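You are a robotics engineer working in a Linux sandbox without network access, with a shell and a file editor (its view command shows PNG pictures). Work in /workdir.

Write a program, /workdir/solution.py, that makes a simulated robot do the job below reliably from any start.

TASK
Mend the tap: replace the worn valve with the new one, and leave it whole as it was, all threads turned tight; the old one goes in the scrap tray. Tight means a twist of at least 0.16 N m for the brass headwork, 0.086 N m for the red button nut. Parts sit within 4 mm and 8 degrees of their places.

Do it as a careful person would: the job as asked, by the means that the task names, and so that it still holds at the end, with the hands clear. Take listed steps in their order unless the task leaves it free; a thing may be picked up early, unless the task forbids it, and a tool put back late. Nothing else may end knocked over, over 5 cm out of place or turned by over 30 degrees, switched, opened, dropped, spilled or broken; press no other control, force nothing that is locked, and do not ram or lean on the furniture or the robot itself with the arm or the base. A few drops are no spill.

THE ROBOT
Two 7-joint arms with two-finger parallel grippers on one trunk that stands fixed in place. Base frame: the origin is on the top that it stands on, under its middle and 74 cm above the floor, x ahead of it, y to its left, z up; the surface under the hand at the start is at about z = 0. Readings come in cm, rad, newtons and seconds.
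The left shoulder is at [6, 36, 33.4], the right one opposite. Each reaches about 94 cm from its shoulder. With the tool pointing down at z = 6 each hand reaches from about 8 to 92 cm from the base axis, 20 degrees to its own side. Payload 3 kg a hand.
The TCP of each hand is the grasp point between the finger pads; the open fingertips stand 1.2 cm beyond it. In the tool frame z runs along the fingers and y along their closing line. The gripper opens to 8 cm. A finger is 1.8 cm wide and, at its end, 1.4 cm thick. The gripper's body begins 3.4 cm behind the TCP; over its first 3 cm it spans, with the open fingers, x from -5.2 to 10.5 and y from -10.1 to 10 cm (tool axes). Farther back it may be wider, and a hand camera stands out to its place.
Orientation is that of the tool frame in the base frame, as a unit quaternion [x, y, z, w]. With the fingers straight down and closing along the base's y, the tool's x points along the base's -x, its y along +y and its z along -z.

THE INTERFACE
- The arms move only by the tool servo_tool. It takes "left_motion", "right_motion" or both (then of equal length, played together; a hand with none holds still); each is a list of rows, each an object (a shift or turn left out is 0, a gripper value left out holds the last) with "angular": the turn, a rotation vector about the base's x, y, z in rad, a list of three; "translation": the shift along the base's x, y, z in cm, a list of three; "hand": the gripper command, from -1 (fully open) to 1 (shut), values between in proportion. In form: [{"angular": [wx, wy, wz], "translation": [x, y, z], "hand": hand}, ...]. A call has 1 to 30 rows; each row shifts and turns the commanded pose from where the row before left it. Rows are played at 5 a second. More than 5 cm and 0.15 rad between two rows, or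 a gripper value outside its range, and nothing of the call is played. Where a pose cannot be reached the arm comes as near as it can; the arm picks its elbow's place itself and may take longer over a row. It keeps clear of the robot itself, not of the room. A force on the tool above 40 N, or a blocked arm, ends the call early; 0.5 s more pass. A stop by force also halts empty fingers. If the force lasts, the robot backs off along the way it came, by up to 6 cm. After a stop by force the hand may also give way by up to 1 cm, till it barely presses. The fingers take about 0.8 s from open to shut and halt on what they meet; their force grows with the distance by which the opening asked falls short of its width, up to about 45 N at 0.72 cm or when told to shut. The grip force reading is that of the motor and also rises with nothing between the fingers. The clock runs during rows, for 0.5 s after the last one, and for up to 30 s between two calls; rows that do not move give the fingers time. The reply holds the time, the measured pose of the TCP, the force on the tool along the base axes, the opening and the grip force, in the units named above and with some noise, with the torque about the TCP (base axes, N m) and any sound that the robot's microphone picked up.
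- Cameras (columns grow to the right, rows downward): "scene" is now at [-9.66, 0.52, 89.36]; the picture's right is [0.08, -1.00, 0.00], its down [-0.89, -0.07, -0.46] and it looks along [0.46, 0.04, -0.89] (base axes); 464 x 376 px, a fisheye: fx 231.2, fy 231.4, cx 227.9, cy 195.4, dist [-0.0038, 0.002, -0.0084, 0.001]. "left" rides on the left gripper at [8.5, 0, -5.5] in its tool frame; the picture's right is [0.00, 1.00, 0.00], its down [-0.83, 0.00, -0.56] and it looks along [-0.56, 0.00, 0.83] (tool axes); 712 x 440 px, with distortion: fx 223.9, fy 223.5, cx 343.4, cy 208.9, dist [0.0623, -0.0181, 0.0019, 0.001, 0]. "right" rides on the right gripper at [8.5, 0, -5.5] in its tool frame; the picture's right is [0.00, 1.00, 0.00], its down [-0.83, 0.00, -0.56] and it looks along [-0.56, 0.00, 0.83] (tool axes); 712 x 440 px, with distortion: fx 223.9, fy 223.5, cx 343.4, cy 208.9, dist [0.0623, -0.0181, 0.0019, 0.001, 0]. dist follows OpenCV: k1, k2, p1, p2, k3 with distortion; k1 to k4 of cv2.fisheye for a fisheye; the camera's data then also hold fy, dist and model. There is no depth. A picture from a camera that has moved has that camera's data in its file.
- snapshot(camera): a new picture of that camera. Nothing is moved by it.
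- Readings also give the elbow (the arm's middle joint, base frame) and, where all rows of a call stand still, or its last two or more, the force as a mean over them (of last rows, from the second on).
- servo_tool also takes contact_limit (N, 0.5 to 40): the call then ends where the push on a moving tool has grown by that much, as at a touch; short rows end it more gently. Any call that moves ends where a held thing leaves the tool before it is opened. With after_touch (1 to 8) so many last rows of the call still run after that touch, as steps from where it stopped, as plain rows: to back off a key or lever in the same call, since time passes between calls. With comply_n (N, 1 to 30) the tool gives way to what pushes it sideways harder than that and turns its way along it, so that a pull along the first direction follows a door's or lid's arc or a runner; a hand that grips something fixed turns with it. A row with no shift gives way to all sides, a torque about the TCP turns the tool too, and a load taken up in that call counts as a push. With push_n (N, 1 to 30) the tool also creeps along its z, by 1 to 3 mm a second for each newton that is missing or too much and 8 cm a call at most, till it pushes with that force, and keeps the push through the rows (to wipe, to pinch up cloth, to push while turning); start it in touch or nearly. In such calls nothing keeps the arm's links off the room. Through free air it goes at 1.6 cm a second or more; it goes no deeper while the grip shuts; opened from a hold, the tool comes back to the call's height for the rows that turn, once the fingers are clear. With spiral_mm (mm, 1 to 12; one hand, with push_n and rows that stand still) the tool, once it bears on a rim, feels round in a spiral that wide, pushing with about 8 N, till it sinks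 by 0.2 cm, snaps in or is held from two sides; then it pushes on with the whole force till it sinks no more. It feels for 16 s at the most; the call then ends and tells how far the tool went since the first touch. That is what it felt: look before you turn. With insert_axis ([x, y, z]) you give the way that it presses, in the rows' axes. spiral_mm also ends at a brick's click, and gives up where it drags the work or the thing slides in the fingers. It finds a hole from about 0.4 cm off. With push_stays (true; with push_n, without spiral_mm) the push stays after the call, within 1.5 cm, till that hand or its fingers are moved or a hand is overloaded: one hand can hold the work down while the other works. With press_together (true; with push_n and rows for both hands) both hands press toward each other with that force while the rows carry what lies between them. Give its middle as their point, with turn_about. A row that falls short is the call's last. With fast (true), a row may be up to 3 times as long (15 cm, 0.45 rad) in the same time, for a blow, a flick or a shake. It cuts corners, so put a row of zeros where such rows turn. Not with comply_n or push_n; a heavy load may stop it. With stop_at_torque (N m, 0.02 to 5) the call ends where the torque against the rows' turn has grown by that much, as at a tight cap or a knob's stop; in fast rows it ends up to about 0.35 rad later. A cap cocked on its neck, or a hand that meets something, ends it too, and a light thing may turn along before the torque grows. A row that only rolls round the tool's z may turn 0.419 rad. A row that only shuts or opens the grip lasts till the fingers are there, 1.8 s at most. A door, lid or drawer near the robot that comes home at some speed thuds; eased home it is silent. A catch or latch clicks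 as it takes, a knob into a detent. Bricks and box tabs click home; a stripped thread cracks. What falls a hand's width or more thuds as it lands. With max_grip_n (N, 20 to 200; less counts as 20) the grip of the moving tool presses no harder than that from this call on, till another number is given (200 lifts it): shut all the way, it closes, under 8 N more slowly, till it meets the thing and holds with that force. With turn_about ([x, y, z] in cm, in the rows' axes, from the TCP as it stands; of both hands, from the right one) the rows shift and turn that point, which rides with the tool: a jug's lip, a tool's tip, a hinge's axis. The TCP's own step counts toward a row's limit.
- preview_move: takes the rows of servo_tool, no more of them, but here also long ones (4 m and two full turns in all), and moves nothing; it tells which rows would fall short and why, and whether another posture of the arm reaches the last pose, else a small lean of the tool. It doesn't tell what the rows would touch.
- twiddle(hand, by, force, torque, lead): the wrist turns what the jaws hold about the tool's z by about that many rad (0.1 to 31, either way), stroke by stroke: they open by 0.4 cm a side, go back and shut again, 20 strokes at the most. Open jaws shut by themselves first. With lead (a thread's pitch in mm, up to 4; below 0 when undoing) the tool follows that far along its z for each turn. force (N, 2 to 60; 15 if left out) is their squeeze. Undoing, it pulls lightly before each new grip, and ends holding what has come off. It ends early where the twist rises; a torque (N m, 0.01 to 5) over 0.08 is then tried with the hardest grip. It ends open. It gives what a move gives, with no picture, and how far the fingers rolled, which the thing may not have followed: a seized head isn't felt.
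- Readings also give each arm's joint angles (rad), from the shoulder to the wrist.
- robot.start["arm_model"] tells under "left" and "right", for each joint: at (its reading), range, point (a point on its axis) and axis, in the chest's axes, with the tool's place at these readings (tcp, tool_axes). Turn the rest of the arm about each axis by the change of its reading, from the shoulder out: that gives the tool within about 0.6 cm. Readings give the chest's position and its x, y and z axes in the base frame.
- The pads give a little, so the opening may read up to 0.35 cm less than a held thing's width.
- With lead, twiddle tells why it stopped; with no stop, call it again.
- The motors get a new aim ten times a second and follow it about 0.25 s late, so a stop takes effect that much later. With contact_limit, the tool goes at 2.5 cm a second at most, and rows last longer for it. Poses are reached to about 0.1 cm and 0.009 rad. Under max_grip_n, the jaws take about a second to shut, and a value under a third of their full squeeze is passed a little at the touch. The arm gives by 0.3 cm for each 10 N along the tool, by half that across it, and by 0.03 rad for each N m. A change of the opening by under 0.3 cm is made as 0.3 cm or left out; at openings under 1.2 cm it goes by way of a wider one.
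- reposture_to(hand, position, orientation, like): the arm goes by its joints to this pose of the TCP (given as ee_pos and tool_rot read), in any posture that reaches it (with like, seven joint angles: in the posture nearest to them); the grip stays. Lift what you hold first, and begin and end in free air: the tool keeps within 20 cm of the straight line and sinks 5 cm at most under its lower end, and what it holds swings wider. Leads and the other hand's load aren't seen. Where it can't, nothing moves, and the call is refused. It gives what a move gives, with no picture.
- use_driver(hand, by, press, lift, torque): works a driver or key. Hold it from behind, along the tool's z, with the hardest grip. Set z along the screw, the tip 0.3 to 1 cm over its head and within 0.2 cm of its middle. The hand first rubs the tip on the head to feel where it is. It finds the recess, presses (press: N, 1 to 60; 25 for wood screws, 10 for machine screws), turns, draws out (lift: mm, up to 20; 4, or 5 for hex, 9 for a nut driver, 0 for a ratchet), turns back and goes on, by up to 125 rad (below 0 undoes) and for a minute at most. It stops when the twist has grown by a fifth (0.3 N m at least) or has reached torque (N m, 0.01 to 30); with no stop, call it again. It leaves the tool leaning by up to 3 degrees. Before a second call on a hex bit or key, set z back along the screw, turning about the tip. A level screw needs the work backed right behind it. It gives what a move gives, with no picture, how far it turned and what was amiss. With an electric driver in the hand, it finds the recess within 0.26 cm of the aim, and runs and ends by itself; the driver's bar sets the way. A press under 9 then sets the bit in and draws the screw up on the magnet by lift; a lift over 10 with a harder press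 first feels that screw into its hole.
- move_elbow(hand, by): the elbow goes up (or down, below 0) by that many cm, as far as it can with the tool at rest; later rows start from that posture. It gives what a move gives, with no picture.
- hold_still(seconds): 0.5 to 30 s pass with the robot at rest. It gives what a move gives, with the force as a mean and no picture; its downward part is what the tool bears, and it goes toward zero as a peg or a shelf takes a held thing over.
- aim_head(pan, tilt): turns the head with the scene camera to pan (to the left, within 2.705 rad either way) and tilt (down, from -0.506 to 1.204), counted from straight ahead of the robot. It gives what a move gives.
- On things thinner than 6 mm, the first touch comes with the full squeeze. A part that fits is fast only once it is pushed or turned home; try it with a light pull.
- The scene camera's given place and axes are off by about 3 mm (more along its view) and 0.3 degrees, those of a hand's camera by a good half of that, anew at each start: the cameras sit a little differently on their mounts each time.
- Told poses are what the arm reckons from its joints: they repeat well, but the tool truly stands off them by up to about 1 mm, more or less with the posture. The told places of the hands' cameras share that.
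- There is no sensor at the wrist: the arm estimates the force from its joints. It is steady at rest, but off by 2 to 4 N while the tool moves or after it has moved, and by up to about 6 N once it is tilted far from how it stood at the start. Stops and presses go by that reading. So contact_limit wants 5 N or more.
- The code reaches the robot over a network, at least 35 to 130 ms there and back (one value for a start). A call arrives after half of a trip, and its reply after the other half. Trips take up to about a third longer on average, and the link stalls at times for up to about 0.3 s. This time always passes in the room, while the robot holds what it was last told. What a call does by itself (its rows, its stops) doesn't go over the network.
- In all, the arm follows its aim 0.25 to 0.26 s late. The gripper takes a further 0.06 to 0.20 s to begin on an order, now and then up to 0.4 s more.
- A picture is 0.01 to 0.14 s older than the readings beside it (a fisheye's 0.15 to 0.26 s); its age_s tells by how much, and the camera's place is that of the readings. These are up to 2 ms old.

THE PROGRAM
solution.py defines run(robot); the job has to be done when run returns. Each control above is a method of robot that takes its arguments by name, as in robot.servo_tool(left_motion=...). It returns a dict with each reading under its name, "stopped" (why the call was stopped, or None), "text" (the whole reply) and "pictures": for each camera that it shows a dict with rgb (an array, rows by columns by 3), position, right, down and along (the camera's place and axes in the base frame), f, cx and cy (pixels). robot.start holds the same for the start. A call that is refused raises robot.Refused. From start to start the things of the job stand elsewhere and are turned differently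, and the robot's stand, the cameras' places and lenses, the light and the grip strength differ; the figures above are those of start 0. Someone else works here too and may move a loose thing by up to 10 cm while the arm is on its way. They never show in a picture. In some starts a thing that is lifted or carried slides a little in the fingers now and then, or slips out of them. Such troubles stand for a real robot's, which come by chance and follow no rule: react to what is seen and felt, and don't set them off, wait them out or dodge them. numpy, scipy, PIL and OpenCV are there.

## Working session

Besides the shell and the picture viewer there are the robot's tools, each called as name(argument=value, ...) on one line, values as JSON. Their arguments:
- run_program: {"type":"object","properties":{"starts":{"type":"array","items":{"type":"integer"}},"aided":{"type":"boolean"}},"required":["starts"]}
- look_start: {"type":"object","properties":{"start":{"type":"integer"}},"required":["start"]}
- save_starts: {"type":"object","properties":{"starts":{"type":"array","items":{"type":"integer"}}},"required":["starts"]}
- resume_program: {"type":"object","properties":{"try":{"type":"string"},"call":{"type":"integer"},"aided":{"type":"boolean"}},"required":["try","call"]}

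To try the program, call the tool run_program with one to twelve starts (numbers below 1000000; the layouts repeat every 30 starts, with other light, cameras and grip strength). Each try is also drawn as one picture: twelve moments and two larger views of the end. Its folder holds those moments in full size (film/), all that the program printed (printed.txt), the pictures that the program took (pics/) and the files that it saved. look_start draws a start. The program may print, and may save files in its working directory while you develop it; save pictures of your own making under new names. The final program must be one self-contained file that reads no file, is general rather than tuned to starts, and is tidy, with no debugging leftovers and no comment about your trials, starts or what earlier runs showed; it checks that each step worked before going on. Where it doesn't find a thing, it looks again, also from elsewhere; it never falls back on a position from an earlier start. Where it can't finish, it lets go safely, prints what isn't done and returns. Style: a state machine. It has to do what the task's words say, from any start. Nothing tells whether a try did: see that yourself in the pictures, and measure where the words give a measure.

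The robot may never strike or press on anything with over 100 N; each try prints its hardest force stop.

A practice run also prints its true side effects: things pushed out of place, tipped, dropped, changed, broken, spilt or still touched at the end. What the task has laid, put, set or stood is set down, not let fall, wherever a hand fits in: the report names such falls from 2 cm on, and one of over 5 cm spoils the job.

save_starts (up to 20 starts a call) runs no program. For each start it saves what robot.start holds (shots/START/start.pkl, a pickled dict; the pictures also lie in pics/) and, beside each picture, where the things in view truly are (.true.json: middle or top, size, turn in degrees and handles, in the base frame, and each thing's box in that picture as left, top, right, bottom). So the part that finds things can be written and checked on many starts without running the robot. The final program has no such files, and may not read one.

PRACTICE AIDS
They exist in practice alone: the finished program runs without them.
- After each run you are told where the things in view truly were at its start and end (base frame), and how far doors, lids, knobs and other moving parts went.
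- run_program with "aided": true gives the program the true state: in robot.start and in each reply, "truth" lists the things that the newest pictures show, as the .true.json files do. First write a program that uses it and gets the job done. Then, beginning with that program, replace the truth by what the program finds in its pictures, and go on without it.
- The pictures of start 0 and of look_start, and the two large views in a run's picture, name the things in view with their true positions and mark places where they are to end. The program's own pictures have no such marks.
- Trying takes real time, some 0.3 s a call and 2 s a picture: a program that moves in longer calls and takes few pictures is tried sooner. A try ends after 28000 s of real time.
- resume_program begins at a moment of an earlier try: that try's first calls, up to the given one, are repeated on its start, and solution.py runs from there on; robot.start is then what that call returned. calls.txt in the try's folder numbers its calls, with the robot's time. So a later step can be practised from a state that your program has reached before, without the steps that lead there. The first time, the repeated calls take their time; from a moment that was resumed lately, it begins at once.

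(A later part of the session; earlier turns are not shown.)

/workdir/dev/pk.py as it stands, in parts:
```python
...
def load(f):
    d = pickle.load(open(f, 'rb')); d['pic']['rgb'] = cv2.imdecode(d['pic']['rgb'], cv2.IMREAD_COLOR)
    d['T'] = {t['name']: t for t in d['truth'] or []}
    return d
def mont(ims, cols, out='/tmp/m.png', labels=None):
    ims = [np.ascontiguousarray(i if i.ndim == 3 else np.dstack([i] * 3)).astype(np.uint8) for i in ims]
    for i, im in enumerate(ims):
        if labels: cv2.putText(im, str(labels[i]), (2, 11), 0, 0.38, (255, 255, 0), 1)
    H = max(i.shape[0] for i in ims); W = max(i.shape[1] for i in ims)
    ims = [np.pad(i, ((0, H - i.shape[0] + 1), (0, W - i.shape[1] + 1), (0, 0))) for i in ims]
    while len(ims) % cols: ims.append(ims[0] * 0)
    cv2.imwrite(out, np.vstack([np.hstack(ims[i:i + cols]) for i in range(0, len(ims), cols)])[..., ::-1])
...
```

View /tmp/m.png

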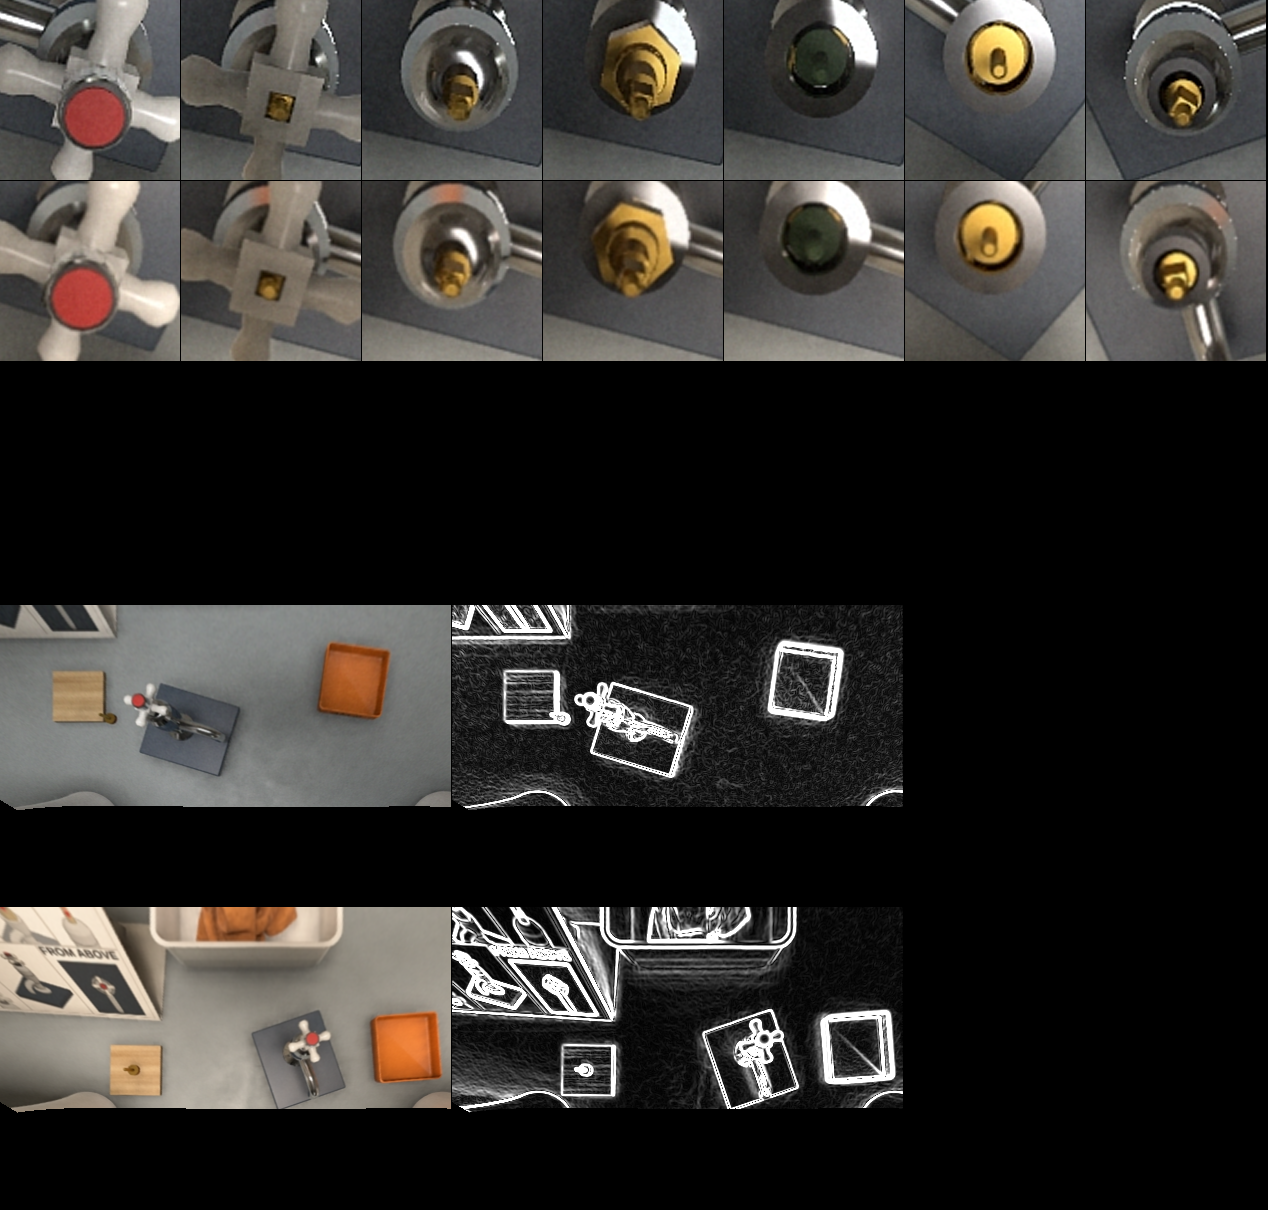

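```bash
cd /workdir/dev; ls; cat arm.py; cat view.py
```

```text
arm.py
cam.py
e1.py
e10.py
e11.py
e12.py
e13.py
e14.py
e15.py
e16.py
e17.py
e2.py
e3.py
e4.py
e5.py
e6.py
e7.py
e8.py
e9.py
j1.py
j2.py
lib0.py
lib1.py
mk.sh
mont.py
pk.py
t_prof.py
view.py
import math
from dataclasses import dataclass

import cv2
import numpy as np
from scipy.ndimage import map_coordinates
from scipy.optimize import least_squares, minimize
from scipy.spatial.transform import Rotation

# ---------------------------------------------------------------------------------------------
# The arm. Lengths are in cm, angles in rad. A tool pose is a position, a yaw about the upright
# (the hand camera trails the TCP along it) and a lean about the closing line (below 0: camera up).
# ---------------------------------------------------------------------------------------------

SHOULDER = {'left': np.array([6.0, 36.0]), 'right': np.array([6.0, -36.0])}
FINGERS_DOWN = Rotation.from_quat([0, 1, 0, 0])
TIP = 1.2


class Trouble(Exception):
    """A step did not work out."""


def wrap(angle, period=2 * math.pi):
    return (angle + period / 2) % period - period / 2


def heading(yaw):
    return np.array([math.cos(yaw), math.sin(yaw)])


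def orientation(yaw, lean=0.0):
    return Rotation.from_euler('z', yaw) * Rotation.from_euler('y', -lean) * FINGERS_DOWN


class Arm:
    """Moves one hand, and keeps track of the pose that it was last told."""

    def __init__(self, robot, side, reading):
        self.robot, self.side, self.reading = robot, side, reading
        self.adopt()

    @property
    def measured(self):
        return np.array(self.reading[self.side + '_ee_pos'], float)

    @property
    def measured_rot(self):
        return Rotation.from_quat(self.reading[self.side + '_tool_rot'])

    @property
    def width(self):
        return float(self.reading[self.side + '_grip_width'])

    @property
    def wrist(self):
        return float(self.reading[self.side + '_joint angles'][6])

    def bearing(self, xy):
        away = np.asarray(xy[:2]) - SHOULDER[self.side]
        return math.atan2(away[1], away[0])

    def measured_yaw(self):
        closing = self.measured_rot.as_matrix()[:, 1]
        rough = self.bearing(self.measured) + (self.wrist if self.side == 'left' else -self.wrist)
        return rough + wrap(math.atan2(-closing[0], closing[1]) - rough)

    def adopt(self):
        """Take the measured pose as the one that was told."""
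        self.pos, self.rot, self.yaw = self.measured, self.measured_rot, self.measured_yaw()
        along = self.rot.as_matrix()[:, 2]
        lean = math.atan2(along[:2] @ heading(self.yaw), -along[2])
        self.lean = lean if abs(lean) > 0.04 else 0.0

    def yaw_range(self, xy):
        """The yaws that the wrist can take with the hand over xy."""
        low, high = (-1.85, 3.35) if self.side == 'right' else (-3.35, 1.85)
        return self.bearing(xy) + low, self.bearing(xy) + high

    def play(self, rows, **options):
        for first in range(0, len(rows), 30):
            self.reading = self.robot.servo_tool(**{self.side + '_motion': rows[first:first + 30]}, **options)
            if self.reading['stopped']:
                return False
        return True

    def follow(self, pos, yaw, lean, count, rolling=False, width=None, **options):
        """Play evenly spaced rows to a pose, each rounded so that the rounding does not add up."""
        rows, at, rot = [], self.pos, self.rot
        for share in np.arange(1, count + 1) / count:
            turned = share * (yaw - self.yaw)
            if rolling:
                aim = self.rot * Rotation.from_euler('z', -turned)
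            else:
                aim = orientation(self.yaw + turned, self.lean + share * (lean - self.lean))
            shift = np.round(self.pos + share * (pos - self.pos) - at, 2)
            turn = np.round((aim * rot.inv()).as_rotvec(), 3)
            rows.append({'translation': shift.tolist(), 'angular': turn.tolist()})
            at, rot = at + shift, Rotation.from_rotvec(turn) * rot
        if width is not None:
            rows[0]['hand'] = float(1 - width / 4)
        if not self.play(rows, **options):
            self.adopt()
            return False
        self.pos, self.rot, self.yaw, self.lean = at, rot, yaw, lean
        if 'push_n' in options:
            self.pos[2] = self.measured[2]
        return True

    def move(self, xy=None, z=None, yaw=None, lean=None, step=3.5, **options):
        """Go straight to a pose; what is left out stays. Tells whether nothing stopped the hand."""
        pos = np.append(self.pos[:2] if xy is None else xy[:2], self.pos[2] if z is None else z)
        yaw, lean = self.yaw if yaw is None else yaw, self.lean if lean is None else lean
        count = max(1, math.ceil(np.linalg.norm(pos - self.pos) / step - 1e-6),
                    math.ceil(math.hypot(yaw - self.yaw, lean - self.lean) / 0.125))
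        return self.follow(pos, yaw, lean, count, **options)

    def roll(self, yaw, rise=0.0, step=0.4, **options):
        """Turn the upright tool about its own axis. Tells whether nothing stopped the hand."""
        count = max(1, math.ceil(abs(yaw - self.yaw) / step - 1e-6))
        return self.follow(self.pos + [0, 0, rise], yaw, 0.0, count, rolling=True, **options)

    def touch_down(self, z, step=0.15, limit=6.0):
        """Lower the hand to z or till it meets something. Tells whether it met something."""
        xy, rot, yaw, lean = self.pos[:2], self.rot, self.yaw, self.lean
        if self.move(z=z, step=step, contact_limit=limit):
            return False
        self.pos[:2], self.rot, self.yaw, self.lean = xy, rot, yaw, lean
        return True

    def open(self, width):
        self.play([{'hand': float(1 - width / 4)}])

    def shut(self, force):
        self.play([{'hand': 1.0}], max_grip_n=force)
        return self.width

    def reaches(self, poses):
        """Whether the hand can go through these poses (position, yaw, lean) one after the other."""
        rows, pos, yaw, rot = [], self.pos, self.yaw, self.rot
        for to_pos, to_yaw, to_lean in poses:
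            count = max(1, math.ceil(abs(to_yaw - yaw) / 1.5))
            for share in np.arange(1, count + 1) / count:
                after = orientation(yaw + share * (to_yaw - yaw), to_lean * share if count > 1 else to_lean)
                rows.append({'translation': ((to_pos - pos) / count).tolist(),
                             'angular': (after * rot.inv()).as_rotvec().tolist()})
                rot = after
            pos, yaw = to_pos, to_yaw
        return 'every row is in reach' in self.robot.preview_move(**{self.side + '_motion': rows})['text']


# ---------------------------------------------------------------------------------------------
# Seeing. A picture of the hand camera is redrawn as a plan of a level plane; things are found by
# laying the outline that they would have on the edges in that plan.
# ---------------------------------------------------------------------------------------------

class View:
    """A picture of the hand camera, with its place put right by the error of the camera's mount."""

    def __init__(self, picture, mount):
        self.picture = picture
        told = np.array([picture['right'], picture['down'], picture['along']], float).T
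        self.origin = np.asarray(picture['position'], float) + told @ mount[:3]
        self.axes = told @ Rotation.from_rotvec(mount[3:]).as_matrix()

    def pixels(self, points):
        """Where points show in the picture, and whether they do so above the fingers."""
        picture = self.picture
        k1, k2, p1, p2, k3 = picture['dist']
        local = (points - self.origin) @ self.axes
        depth = np.maximum(local[..., 2], 1e-3)
        x, y = local[..., 0] / depth, local[..., 1] / depth
        square = np.minimum(x * x + y * y, 4.0)
        gain = 1 + square * (k1 + square * (k2 + square * k3))
        u = picture['cx'] + picture['f'] * (x * gain + 2 * p1 * x * y + p2 * (square + 2 * x * x))
        v = picture['cy'] + picture['fy'] * (y * gain + 2 * p2 * x * y + p1 * (square + 2 * y * y))
        rows, columns = picture['rgb'].shape[:2]
        return u, v, (square < 3.3) & (y < 0.24) & (u > 1) & (u < columns - 2) & (v > 1) & (v < rows - 2)

    def cast(self, points, z):
        """Where the rays from the camera through the points meet the level z."""
        rays = points - self.origin
        return self.origin[:2] + rays[..., :2] * (z - self.origin[2]) / rays[..., 2:]


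class Plan:
    """A view redrawn on a square of the level z; the array's rows go along x, its columns along y."""

    def __init__(self, view, middle, half, z, cell):
        self.view, self.z, self.cell = view, z, cell
        self.corner = np.asarray(middle[:2], float) - half
        steps = np.arange(round(2 * half / cell) + 1) * cell
        self.xy = self.corner + np.stack(np.meshgrid(steps, steps, indexing='ij'), -1)
        points = np.dstack([self.xy, np.full(self.xy.shape[:2], z)])
        u, v, self.seen = view.pixels(points)
        self.pixel = np.linalg.norm(points - view.origin, axis=-1) / view.picture['f']
        blur = max(0.7, 0.5 * cell / self.pixel[len(steps) // 2, len(steps) // 2])
        smooth = cv2.GaussianBlur(np.asarray(view.picture['rgb'], np.float32), (0, 0), blur)
        self.rgb = cv2.remap(smooth, u.astype(np.float32), v.astype(np.float32), cv2.INTER_CUBIC,
                             borderMode=cv2.BORDER_REPLICATE).clip(0, 255)
        self.tone = np.log(self.rgb + 12)
        scale = (np.maximum(self.pixel / cell, 1) * self.seen / 8)[..., None].astype(np.float32)
        along_x = cv2.Sobel(self.tone, cv2.CV_32F, 0, 1) * scale
        along_y = cv2.Sobel(self.tone, cv2.CV_32F, 1, 0) * scale
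        self.steepness = np.sqrt(np.mean(along_x ** 2 + along_y ** 2, -1))
        self.slopes = np.dstack([np.mean(along_x ** 2 - along_y ** 2, -1), np.mean(2 * along_x * along_y, -1)])
        self.edges = self.slopes / (self.steepness ** 2 + 0.03 ** 2)[..., None]

    def lay(self, outline):
        """An outline of short strokes as places in cells and as the edge values that they call for."""
        ends = (self.view.cast(outline, self.z) - self.corner) / self.cell
        run = ends[:, 1] - ends[:, 0]
        length = np.linalg.norm(run, axis=1)
        doubled = 2 * np.arctan2(run[:, 1], run[:, 0])
        return ends.mean(1), -np.stack([np.cos(doubled), np.sin(doubled)], 1) * (length / length.sum())[:, None]

    def score(self, outline, sharp=False):
        """How well the edges follow an outline, from about 0 to 1. Sharp favours the steepest line."""
        places, wanted = self.lay(outline)
        field = self.slopes / (self.steepness ** 2 + 0.15 ** 2)[..., None] if sharp else self.edges
        found = np.stack([map_coordinates(field[..., k], places.T, order=1) for k in (0, 1)], 1)
        return float(np.sum(found * wanted))

    def slide(self, outline, reach):
        """The best score of an outline shifted by up to reach, and that shift."""
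        places, wanted = self.lay(outline)
        cells = math.ceil(reach / self.cell)
        places = np.round(places).astype(int)
        low, size = places.min(0), np.ptp(places, axis=0) + 1
        stencil = np.zeros((*size, 2), np.float32)
        np.add.at(stencil, tuple((places - low).T), wanted)
        move = np.float32([[1, 0, cells - low[1]], [0, 1, cells - low[0]]])
        window = cv2.warpAffine(self.edges, move, tuple(int(n) for n in size[::-1] + 2 * cells))
        scores = cv2.matchTemplate(window, stencil, cv2.TM_CCORR)
        best = np.unravel_index(np.argmax(scores), scores.shape)
        return float(scores[best]), (np.array(best) - cells) * self.cell
```

```bash
cd /workdir/dev; cat j1.py; cat pk.py; cat t_prof.py; nproc; free -g
```

```text
import pickle
LOG = open('log.txt', 'w')
def log(*a):
    print(*a, file=LOG); LOG.flush()
def r2(v): return np.round(np.asarray(v, float), 2).tolist()

@dataclass
class Part:
    name: str
    on_tap: float      # TCP height to grip it on the tap
    foot: float        # its lowest point on the tap
    on_table: float    # TCP height over its foot when picked up
    width: float
    opening: float
    clear: float
    turns: int = 0
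    pitch: float = 0.0

NUT = Part('red button nut', 16.5, 15.0, 1.4, 1.8, 2.9, 19.5, 6, 0.095)
HANDLE = Part('cross handle', 15.05, 13.7, 1.38, 2.9, 6.0, 19.5)
COLLAR = Part('black spindle collar', 13.9, 12.5, 1.4, 2.0, 3.2, 19.0)
COVER = Part('bell cover', 12.25, 9.5, 2.7, 4.0, 5.4, 20.5)
HEAD = Part('brass headwork', 12.4, 8.9, 3.5, 1.7, 2.5, 18.0, 3, 0.2)
WORN = Part('worn valve', 11.0, 8.1, 2.9, 0.58, 2.0, 16.0)
NEW = Part('new valve', 11.0, 8.1, 2.9, 0.58, 2.5, 16.0)

class Job:
    def __init__(s, robot):
        s.robot = robot; s.T = {}; s.n = 0
        s.arm = Arm(robot, 'right', robot.start)
        s.note(robot.start); s.touches = []
    def note(s, rep):
        for t in rep.get('truth', []) or []:
            old = s.T.get(t['name']); t['seen'] = s.n
            c = t.get('centre') or t.get('top')
            if old is not None:
                o = old.get('centre') or old.get('top')
                if np.linalg.norm(np.subtract(c, o)) > 0.25 and t['name'] != getattr(s, 'busy', None) and t['name'] != 'orange t-shirt':
                    log('   MOVED', t['name'], o, '->', c, t.get('yaw'), t.get('tilt'))
            s.T[t['name']] = t
    def c(s, name):
        t = s.T[name]; return np.array(t.get('centre') or t.get('top'), float)
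    def snap(s, tag, cam='right'):
        rep = s.robot.snapshot(camera=cam); s.n += 1; s.note(rep)
        pic = dict(rep['pictures'][cam]); ok, pic['rgb'] = cv2.imencode('.png', pic['rgb'])
        pickle.dump(dict(pic=pic, truth=rep.get('truth'), known=dict(s.T), reading={k: v for k, v in s.arm.reading.items() if k.startswith('right') or k == 't'}), open('%03d_%s.pk' % (s.n, tag), 'wb'))
    def show(s, tag):
        a = s.arm; r = a.reading
        log('%6.1f' % r['t'], tag, r2(a.measured), 'err', r2(a.measured - a.pos), 'yaw %.2f' % a.measured_yaw(), 'F', r['right_wrist_force'], 'Tz', r['right_ft_torque'][2], 'w', a.width, 'gf', r['right_grip_force'], (r['stopped'] or '')[:100])
    def inhand(s, part, tag):
        s.snap(tag + '_' + part.name.split()[-1]); t = s.T.get(part.name)
        if t is None or t['seen'] != s.n: log('   INHAND', tag, part.name, 'not seen', s.arm.width); return None
        off = s.arm.measured_rot.inv().apply(s.c(part.name) - s.arm.measured)
        log('   INHAND', tag, part.name, r2(off), 'relyaw', round(wrap(t['yaw'] - math.degrees(s.arm.measured_yaw()), 360)), 'tilt', t.get('tilt'), 'w', s.arm.width, 'at', t['centre'], t['size'])
        return off
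    def fly(s, xy, z, yaw=None, lean=0.0, width=None):
        a = s.arm
        if yaw is not None and abs(yaw - a.yaw) > 1.2 and a.lean == 0:
            lo, hi = a.yaw_range(a.pos); a.roll(float(np.clip(yaw, lo, hi)))
        if not a.move(xy, z, yaw, lean, width=width):
            s.show('FLY STOPPED'); raise Trouble('stopped in flight')
    def creep(s, xy, z, tag=''):
        a = s.arm; errs = []
        for level in (z + 0.6, z):
            if not a.move(xy, level, step=2.0): s.show('CREEP STOPPED'); raise Trouble('creep')
            errs.append(r2(a.measured - a.pos))
            if level > z: a.pos = a.pos + 0.4 * (a.measured - a.pos)
        log('   creep', tag, errs)
    def touch(s):
        a = s.arm; s.touches.append((a.measured[:2], a.measured_yaw()))
    def touch_axis(s):
        A = np.array([heading(y + math.pi / 2) for p, y in s.touches]); b = np.array([heading(y + math.pi / 2) @ p for p, y in s.touches])
        x = np.linalg.lstsq(A, b, rcond=None)[0]
        log('   touch axis', r2(x), 'res', r2(A @ x - b), 'truth', r2(s.axis)); s.touches = []
        return x
    def view_tap(s, tag, yaw, z=21.0):
        s.fly(s.axis + 5 * heading(yaw), z, yaw, width=8.0 if s.arm.width < 6 else None); s.snap('tap_' + tag)
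    def unscrew(s, part):
        a = s.arm; lo, hi = a.yaw_range(s.axis); total = 0
        s.fly(s.axis, part.clear + 1, lo, width=part.opening)
        s.creep(s.axis, part.on_tap + (0.5 if part is HEAD else 0))
        if part is HEAD:
            a.touch_down(11.9, 0.1); s.show('touch hex'); a.move(z=a.measured[2] + 0.12)
        for k in range(part.turns * 2):
            a.shut(200 if k == 0 else 25); s.touch()
            if k == 0:
                s.show('first grip'); a.roll(lo + 0.5, step=0.1); s.show('broke')
            a.roll(hi, rise=part.pitch * min(hi - lo, max(0, part.turns * 2 * math.pi - total)) / 2 / math.pi); total += hi - lo; s.touch()
            if total > (part.turns + 0.05) * 2 * math.pi:
                z = a.pos[2]
                m = a.measured[2]; a.move(z=z + 0.4, step=0.1, contact_limit=8)
                if a.measured[2] - m > 0.25: break
                s.show('still on'); a.move(s.axis, z)
            a.open(part.opening); a.roll(lo)
        s.show('off after %d' % (k + 1)); s.fine = s.touch_axis()
    def take(s, part, yaw, lean=0.0):
        a = s.arm
        s.fly(s.axis, part.clear, yaw, lean, width=part.opening)
        if part is COVER:
            s.creep(s.axis, 12.7); a.touch_down(11.9, 0.1); s.show('palm'); a.move(z=a.measured[2] + 0.03)
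        else: s.creep(s.axis, part.on_tap + 0.5 * abs(lean))
        a.shut(22); s.show('grip ' + part.name)
    def carry(s, part, xy, z, yaw, lean=0.0):
        a = s.arm
        a.move(z=a.pos[2] + 1.5, step=0.5); a.move(z=part.clear, step=1.5); first = s.inhand(part, 'up')
        s.fly(xy, z, yaw, lean); second = s.inhand(part, 'there')
        if a.width < part.width * 0.6 or second is None or np.linalg.norm(second) > 3:
            s.show('DROPPED'); s.after_drop(part)
        if first is not None and np.linalg.norm(first - second) > 0.22: log('   SLID', r2(second - first))
        return second
    def after_drop(s, part):
        a = s.arm; s.busy = None
        a.move(z=30, width=8); s.snap('drop'); s.robot.hold_still(seconds=3); s.snap('drop'); s.snap('drop', 'scene')
        s.fly([30, -5], 35, 0.0); s.snap('drop'); log('   LIES', s.T[part.name])
        p = s.c(part.name)
        if 20 < p[0] < 60 and p[2] > 0: s.fly(p[:2] + [6, 0], 20, 0.0); s.snap('drop')
        raise Trouble('dropped')
    def put(s, part, xy, yaw, floor=0.0, lean=0.0):
        a = s.arm
        s.carry(part, xy, part.clear, yaw, lean)
        a.move(z=floor + part.on_table + 0.8); s.inhand(part, 'low')
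        a.touch_down(floor + part.on_table - 0.6, 0.12); s.show('down'); a.move(z=a.measured[2] + 0.03)
        a.open(part.opening + 0.6); a.move(z=12 if part is HEAD else 8.5)
        if lean == 0: a.move(xy + 6 * heading(yaw), width=8.0)
        s.snap('parked_' + part.name.split()[-1]); log('   parked', s.T[part.name]['centre'], s.T[part.name]['yaw'], s.T[part.name].get('tilt'), 'aim', r2(xy))
        a.move(z=20); s.busy = None
    def pick(s, part, yaw):
        a = s.arm; xy = s.c(part.name)[:2]
        for k in range(3):
            s.fly(xy + 6 * heading(yaw), 20, yaw, width=8.0); a.move(z=12 if part is HEAD else 8.5); s.snap('find_' + part.name.split()[-1])
            new = s.c(part.name)[:2]; far = np.linalg.norm(new - xy); xy = new
            if far < 1: break
        s.busy = part.name
        if part is HANDLE: yaw += wrap(math.radians(s.T[part.name]['yaw'] + 45) - yaw, math.pi / 2)
        a.move(xy, yaw=yaw, width=part.opening + 0.4); s.creep(xy, part.on_table, 'pick')
        a.shut(22); s.show('grip1'); s.touch()
        if part is not HANDLE:
            a.open(part.opening); a.roll(a.yaw + math.pi / 2); a.shut(22); s.show('grip2'); s.touch()
        s.touches = []
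    def offset_xy(s, off):
        if off is None: return s.axis
        d = s.arm.measured_rot.apply(off)[:2]
        return s.axis - d if np.linalg.norm(d) > 0.12 else s.axis
    def fit(s, part, yaw, start, lean=0.0):
        a = s.arm
        off = s.carry(part, s.axis, part.clear, yaw, lean)
        s.creep(s.offset_xy(off), start, 'fit'); s.inhand(part, 'over')
        a.touch_down(part.on_tap - (0.5 if part is not COVER else 0.3), 0.15); s.show('fit ' + part.name)
        if a.measured[2] > part.on_tap + (0.9 if part.turns else 0.35) + 0.5 * abs(lean):
            s.inhand(part, 'stuck')
            a.play([{}] * 3, push_n=8, spiral_mm=3, insert_axis=[0, 0, -1]); a.adopt(); s.show('spiral'); log([l for l in a.reading['text'].split('\n') if not l.startswith(('left', 'right', 'chest', 'head '))])
    def leave(s, part, tag):
        a = s.arm
        a.move(z=a.measured[2] + 0.03); a.open(part.opening); a.move(z=21, step=2)
        s.view_tap(tag, float(np.clip(a.yaw, 0, 3.5))); t = s.T.get(part.name); log('   placed', t['centre'], t['yaw'], t.get('tilt')); s.busy = None
    def screw(s, part):
        a = s.arm; lo, hi = a.yaw_range(s.axis); y0 = a.yaw; s.cyaw = s.T[part.name]['yaw']
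        a.roll(lo, push_n=4); total = y0 - lo; s.show('engage'); z = a.pos[2]
        a.move(z=z + 0.4, step=0.1, contact_limit=8); s.show('pull'); free = a.measured[2] - z > 0.22
        if free: log('   NOT ENGAGED'); raise Trouble('engage')
        a.move(s.axis, z + 0.05)
        while True:
            a.open(part.opening); a.roll(hi)
            left = part.turns * 2 * math.pi - total
            if left < hi - lo - 1.0: break
            turn = min(hi - lo, left - 1.2)
            a.shut(22); a.roll(hi - turn, rise=-part.pitch * turn / 2 / math.pi); total += turn
        a.shut(200); s.show('left %.2f' % left)
        if left > 1.0: a.roll(hi - left + 0.8, rise=-part.pitch * (left - 0.8) / 2 / math.pi)
        out = []
        for k in range(10):
            a.roll(a.yaw - 0.15, step=0.075)
            out.append('%.2f:%.2f/%d' % (left - (hi - a.yaw), a.reading['right_ft_torque'][2], 1000 * (a.measured_yaw() - a.yaw)))
        log('   TIGHT', part.name, 'contact yaw', s.cyaw, ' '.join(out))
    def plan(s, xy, z, cands):
        a = s.arm
        for yaw, lean in cands:
            if a.reaches([(np.array([*xy, 17.0]), yaw, lean), (np.array([*xy, z - 0.4]), yaw, lean)]): return yaw, lean
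        raise Trouble('no pose')
    def run(s):
        a = s.arm
        left = Arm(s.robot, 'left', s.robot.start); left.move(z=46); left.move([38, 50], 46, 0.0)
        a.move(z=max(a.pos[2], 38)); s.snap('scene', 'scene')
        s.fly([24, 0], 38, 0.0); s.snap('survey'); s.fly([40, -20], 36, 0.0); s.snap('survey'); s.fly([32, 20], 36, 0.6); s.snap('survey')
        s.axis = s.c(NUT.name)[:2]; hy = math.radians(s.T[HANDLE.name]['yaw']); log('axis', s.axis, 'handle', s.T[HANDLE.name]['yaw'])
        lo, hi = a.yaw_range(s.axis)
        for y in (0.0, math.pi):
            s.view_tap('whole', y); s.axis = s.c(NUT.name)[:2]
        s.fly(s.axis, 19.5, math.pi); s.snap('tap_axis'); a.roll(math.pi / 2); s.snap('tap_axis'); a.roll(0.0); s.snap('tap_axis')
        tub = s.c('white washing tub'); tray = s.c('scrap'); slots = []
        G = np.array([[x, y] for x in range(20, 70) for y in range(-50, 10)], float)
        dtub = np.hypot(np.maximum(abs(G[:, 0] - tub[0]) - 11.5, 0), np.maximum(abs(G[:, 1] - tub[1]) - 15, 0))
        ok = (dtub > 12.5) & (np.linalg.norm(G - tray[:2], axis=1) > 13) & (G[:, 1] > tub[1] - 48) & (G[:, 0] < tub[0] + 8) & (np.linalg.norm(G - SHOULDER['right'], axis=1) > 31) & (np.linalg.norm(G - s.axis, axis=1) > 20)
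        for k in range(5):
            d = np.where(ok, np.linalg.norm(G - s.axis, axis=1), 1e3); i = np.argmin(d); assert ok[i]
            slots.append(G[i]); ok &= np.linalg.norm(G - G[i], axis=1) > 7.5
        log('slots', r2(slots))
        s.busy = NUT.name; s.unscrew(NUT); s.axis = s.fine; s.put(NUT, slots[4], 1.5)
        hyaw = 1.5 + wrap(hy + math.pi / 4 - 1.5, math.pi / 2)
        for part, slot, yaw in ((HANDLE, 3, hyaw), (COLLAR, 2, 1.5), (COVER, 1, 1.5)):
            s.view_tap(part.name.split()[-1], 1.5); s.busy = part.name; s.take(part, yaw); s.put(part, slots[slot], 1.5)
        s.view_tap('headwork', 1.5); s.busy = HEAD.name; s.unscrew(HEAD); s.axis = s.fine; s.put(HEAD, slots[0], 1.5)
        s.view_tap('worn', 1.5)
        tray = s.c('scrap'); b = a.bearing(tray); spot = tray[:2] + 2.0 * heading(b)
        yaw, lean = s.plan(spot, 3.3, [(b + r, l) for l in (0, -0.2, -0.35, -0.5) for r in (0, 0.4, -0.4)]); log('tray pose', yaw, lean)
        s.busy = WORN.name; s.take(WORN, 0.8, lean); s.put(WORN, spot, yaw, 0.4 + 0.5 * abs(lean), lean)
        s.fly([30, 15], 24, 0.0); s.snap('empty'); s.fly([32, 28], 26, 0.3); s.snap('board')
        v = s.c(NEW.name)
        for k in range(3):
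            yaw, lean = s.plan(v[:2], v[2] + 1.2, [(y, l) for l in (0, -0.2, -0.35, -0.5, -0.65) for y in (0, -0.3, 0.3, -0.6, -0.8)]); log('valve pose', r2(v), yaw, lean)
            s.fly(v[:2], 17, yaw, lean, width=4); a.move(z=v[2] + 6); s.snap('find_valve')
            far = np.linalg.norm(s.c(NEW.name) - v); v = s.c(NEW.name)
            if far < 1: break
            a.move(z=20)
        s.busy = NEW.name; a.open(2.5); s.creep(v[:2], v[2] + 1.25 + 0.5 * abs(lean)); a.shut(22); s.show('grip valve')
        NEW.clear = 17
        s.fit(NEW, 0.3, 13.0, lean); s.leave(NEW, 'new')
        s.pick(HEAD, 1.0); s.fit(HEAD, 2.5, 15.5); s.screw(HEAD); s.leave(HEAD, 'head2')
        s.pick(COVER, 1.0); s.fit(COVER, 2.5, 16.5); s.leave(COVER, 'cover2')
        s.pick(COLLAR, 1.0); s.fit(COLLAR, 2.5, 17.2); s.leave(COLLAR, 'collar2')
        sq = math.radians(s.T[HEAD.name]['yaw'])
        s.pick(HANDLE, 1.5); s.fit(HANDLE, 1.5 + wrap(sq + math.pi / 4 - 1.5, math.pi / 2), 17.3); s.leave(HANDLE, 'handle2')
        s.pick(NUT, 1.0); s.fit(NUT, 3.5, 17.5); s.screw(NUT); s.leave(NUT, 'nut2')
        a.move(z=32); s.show('end')

def run(robot):
    job = Job(robot)
    try: job.run()
    except Trouble as e: log('TROUBLE', e); print('TROUBLE', e)
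import pickle, cv2, numpy as np, glob
def load(f):
    d = pickle.load(open(f, 'rb')); d['pic']['rgb'] = cv2.imdecode(d['pic']['rgb'], cv2.IMREAD_COLOR)
    d['T'] = {t['name']: t for t in d['truth'] or []}
    return d
def mont(ims, cols, out='/tmp/m.png', labels=None):
    ims = [np.ascontiguousarray(i if i.ndim == 3 else np.dstack([i] * 3)).astype(np.uint8) for i in ims]
    for i, im in enumerate(ims):
        if labels: cv2.putText(im, str(labels[i]), (2, 11), 0, 0.38, (255, 255, 0), 1)
    H = max(i.shape[0] for i in ims); W = max(i.shape[1] for i in ims)
    ims = [np.pad(i, ((0, H - i.shape[0] + 1), (0, W - i.shape[1] + 1), (0, 0))) for i in ims]
    while len(ims) % cols: ims.append(ims[0] * 0)
    cv2.imwrite(out, np.vstack([np.hstack(ims[i:i + cols]) for i in range(0, len(ims), cols)])[..., ::-1])
def proj(pic, P):
    P = np.asarray(P, float) - pic['position']
    x, y, z = P @ pic['right'], P @ pic['down'], P @ pic['along']
    k = pic['dist']
    x, y = x / z, y / z; r2 = x * x + y * y
    g = 1 + k[0] * r2 + k[1] * r2**2 + k[4] * r2**3
    a = x * g + 2 * k[2] * x * y + k[3] * (r2 + 2 * x * x); b = y * g + k[2] * (r2 + 2 * y * y) + 2 * k[3] * x * y
    return np.stack([pic['cx'] + pic['f'] * a, pic['cy'] + pic['fy'] * b], -1)
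FULL = {'nut': 'red button nut', 'handle': 'cross handle', 'collar': 'black spindle collar', 'cover': 'bell cover', 'headwork': 'brass headwork', 'valve': 'new valve', 'worn': 'worn valve'}
def crop(d, P, half=60, sc=1.6):
    u = proj(d['pic'], P)
    M = np.array([[sc, 0, half * sc - u[0] * sc], [0, sc, half * sc - u[1] * sc]])
    return cv2.warpAffine(d['pic']['rgb'], M, (int(2 * half * sc),) * 2, flags=cv2.INTER_CUBIC)
exec(open('/workdir/dev/arm.py').read()); exec(open('/workdir/dev/view.py').read())
import sys; sys.path.insert(0,'/workdir/dev')
from pk import *
def side(d,c,z0,z1,w=2.4,res=55):
    pic=d['pic']; n=np.array(pic['position'][:2])-c[:2]; n/=np.linalg.norm(n); t=np.array([-n[1],n[0]])
    U,Z=np.meshgrid(np.arange(-w,w,1/res),np.arange(z1,z0,-1/res))
    uv=proj(pic,np.stack([c[0]+U*t[0],c[1]+U*t[1],Z],-1)).astype(np.float32)
    im=cv2.remap(pic['rgb'],uv[...,0],uv[...,1],cv2.INTER_CUBIC); im=((im/255.)**.6*255).astype(np.uint8)
    return im
R='/workdir/runs/'
ims=[]
for r in ('022_start3','022_start10'):
  for tag in ('tap_whole','tap_handle','tap_cover','tap_headwork','tap_worn','tap_new','tap_collar2'):
    d=load(sorted(glob.glob(R+r+f'/*{tag}.pk'))[0]); c=np.array(d['known']['pillar tap']['centre']); y=math.radians(d['known']['pillar tap']['yaw']+90); c=c[:2]+1.5*heading(y)
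    ims.append(crop(d,[*c,13],50,1.8))
mont(ims,7,'/tmp/a.png')
ims=[]
for r in ('022_start3','022_start23'):
    d=load(sorted(glob.glob(R+r+'/*survey.pk'))[0]); v=View(d['pic'],np.zeros(6)); p=Plan(v,(35,8),45,0.5,0.2)
    ims.append((p.rgb*p.seen[...,None])[::-1,::-1][150:]); ims.append(np.clip(p.steepness*2500,0,255)[::-1,::-1][150:])
mont(ims,2,'/tmp/b.png')
mont([cv2.imread('/tmp/a.png')[...,::-1],cv2.imread('/tmp/b.png')[...,::-1]],1)
2
               total        used        free      shared  buff/cache   available
Mem:               3           0           3           0           0           3
Swap:              0           0           0
```

```bash
cd /workdir/dev; cat > t_look.py <<'E'
import sys; sys.path.insert(0,'/workdir/dev')
from pk import *
R='/workdir/runs/'
print([f.split('/')[-1][:-3] for f in sorted(glob.glob(R+'022_start3/*.pk'))])
print([f.split('/')[-1][:-3] for f in sorted(glob.glob(R+'023_start0/*.pk'))])
ims=[]
for r in ('022_start3','022_start10'):
    for f in sorted(glob.glob(R+r+'/*survey.pk')):
        d=load(f); ims.append(cv2.resize(d['pic']['rgb'],None,fx=.85,fy=.85,interpolation=cv2.INTER_AREA))
for k,t in d['known'].items(): print(k,{a:b for a,b in t.items() if a not in('name','seen','box')})
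mont(ims,3)
E
python3 t_look.py
```

```text
['001_scene', '002_survey', '003_survey', '004_survey', '005_tap_whole', '006_tap_whole', '007_tap_axis', '008_tap_axis', '009_tap_axis', '010_up_nut', '011_there_nut', '012_low_nut', '013_parked_nut', '014_tap_handle', '015_up_handle', '016_there_handle', '017_low_handle', '018_parked_handle', '019_tap_collar', '020_up_collar', '021_there_collar', '022_low_collar', '023_parked_collar', '024_tap_cover', '025_up_cover', '026_there_cover', '027_low_cover', '028_parked_cover', '029_tap_headwork', '030_up_headwork', '031_there_headwork', '032_low_headwork', '033_parked_headwork', '034_tap_worn', '035_up_valve', '036_there_valve', '037_low_valve', '038_parked_valve', '039_empty', '040_board', '041_find_valve', '042_up_valve', '043_there_valve', '044_over_valve', '045_tap_new', '046_find_headwork', '047_up_headwork', '048_there_headwork', '049_over_headwork', '050_tap_head2', '051_find_cover', '052_up_cover', '053_there_cover', '054_over_cover', '055_tap_cover2', '056_find_collar', '057_up_collar', '058_there_collar', '059_over_collar', '060_tap_collar2', '061_find_handle', '062_up_handle', '063_there_handle', '064_over_handle', '065_tap_handle2', '066_find_nut', '067_up_nut', '068_there_nut', '069_drop', '070_drop', '071_drop', '072_drop']
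['001_scene', '002_survey', '003_survey', '004_survey', '005_tap_whole', '006_tap_whole', '007_tap_axis', '008_tap_axis', '009_tap_axis', '010_wide_nut', '011_wide_nut', '012_lying_nut', '013_lying_nut', '014_tap_handle', '015_wide_handle', '016_wide_handle', '017_lying_handle', '018_lying_handle', '019_tap_collar', '020_wide_collar', '021_wide_collar', '022_wide_collar', '023_tap_cover', '024_wide_cover', '025_tap_headwork', '026_wide_headwork', '027_tap_worn', '028_wide_valve']
pillar tap {'centre': [32.5, 6.6, 4.8], 'size': [14.0, 16.0, 9.5], 'yaw': -110.0, 'tilt': 0, 'foot_top_z': [0.0, 9.5]}
new valve {'centre': [32.0, 32.0, 2.6], 'size': [2.1, 2.1, 3.3], 'yaw': -90.0, 'tilt': 0, 'foot_top_z': [0.9, 4.2]}
bell cover {'centre': [33.9, 6.1, 11.0], 'size': [4.0, 4.2, 3.0], 'yaw': -110.0, 'tilt': 0, 'foot_top_z': [9.5, 12.5]}
black spindle collar {'centre': [33.9, 6.1, 13.1], 'size': [2.0, 2.1, 1.2], 'yaw': -110.0, 'tilt': 0, 'foot_top_z': [12.5, 13.7]}
cross handle {'centre': [33.9, 6.1, 14.4], 'size': [5.8, 5.8, 1.3], 'yaw': -110.0, 'tilt': 0, 'foot_top_z': [13.7, 15.0]}
red button nut {'centre': [33.9, 6.1, 15.6], 'size': [1.9, 1.9, 1.2], 'yaw': -110.0, 'tilt': 0, 'foot_top_z': [15.0, 16.2]}
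scrap {'top': [35.6, -20.7, 0.4], 'size': [11.4, 12.4], 'yaw': -81.0}
tap leaflet {'centre': [53.8, 47.0, 13.3], 'size': [42.0, 19.3, 26.5], 'yaw': -90.0, 'tilt': 0, 'foot_top_z': [0.0, 26.5]}
orange t-shirt {'centre': [64.3, 8.9, 3.6], 'corners': [[69.0, -2.8, 1.2], [74.3, 5.4, 0.6], [57.2, 18.9, 0.8], [54.2, 14.0, 0.8]], 'top_z': 11.5, 'own_corners': [[56.4, 8.5, 0.5], [63.6, 9.3, 0.5], [69.2, -0.9, 0.5], [58.8, 16.6, 0.5]], 'lies_open': 0.21, 'neck': [72.7, 6.6, 0.9]}
white washing tub {'centre': [64.0, 8.0, 4.5], 'size': [30.0, 23.0, 9.0], 'yaw': -90.0, 'tilt': 0, 'foot_top_z': [0.0, 9.0]}
spares board {'centre': [32.0, 32.0, 0.5], 'size': [10.0, 10.0, 0.9], 'yaw': -90.0, 'tilt': 0, 'foot_top_z': [0.0, 0.9]}
scrap tray {'centre': [35.6, -20.7, 1.3], 'size': [12.0, 13.0, 2.5], 'yaw': -81.0, 'tilt': 0, 'foot_top_z': [0.0, 2.5]}
```

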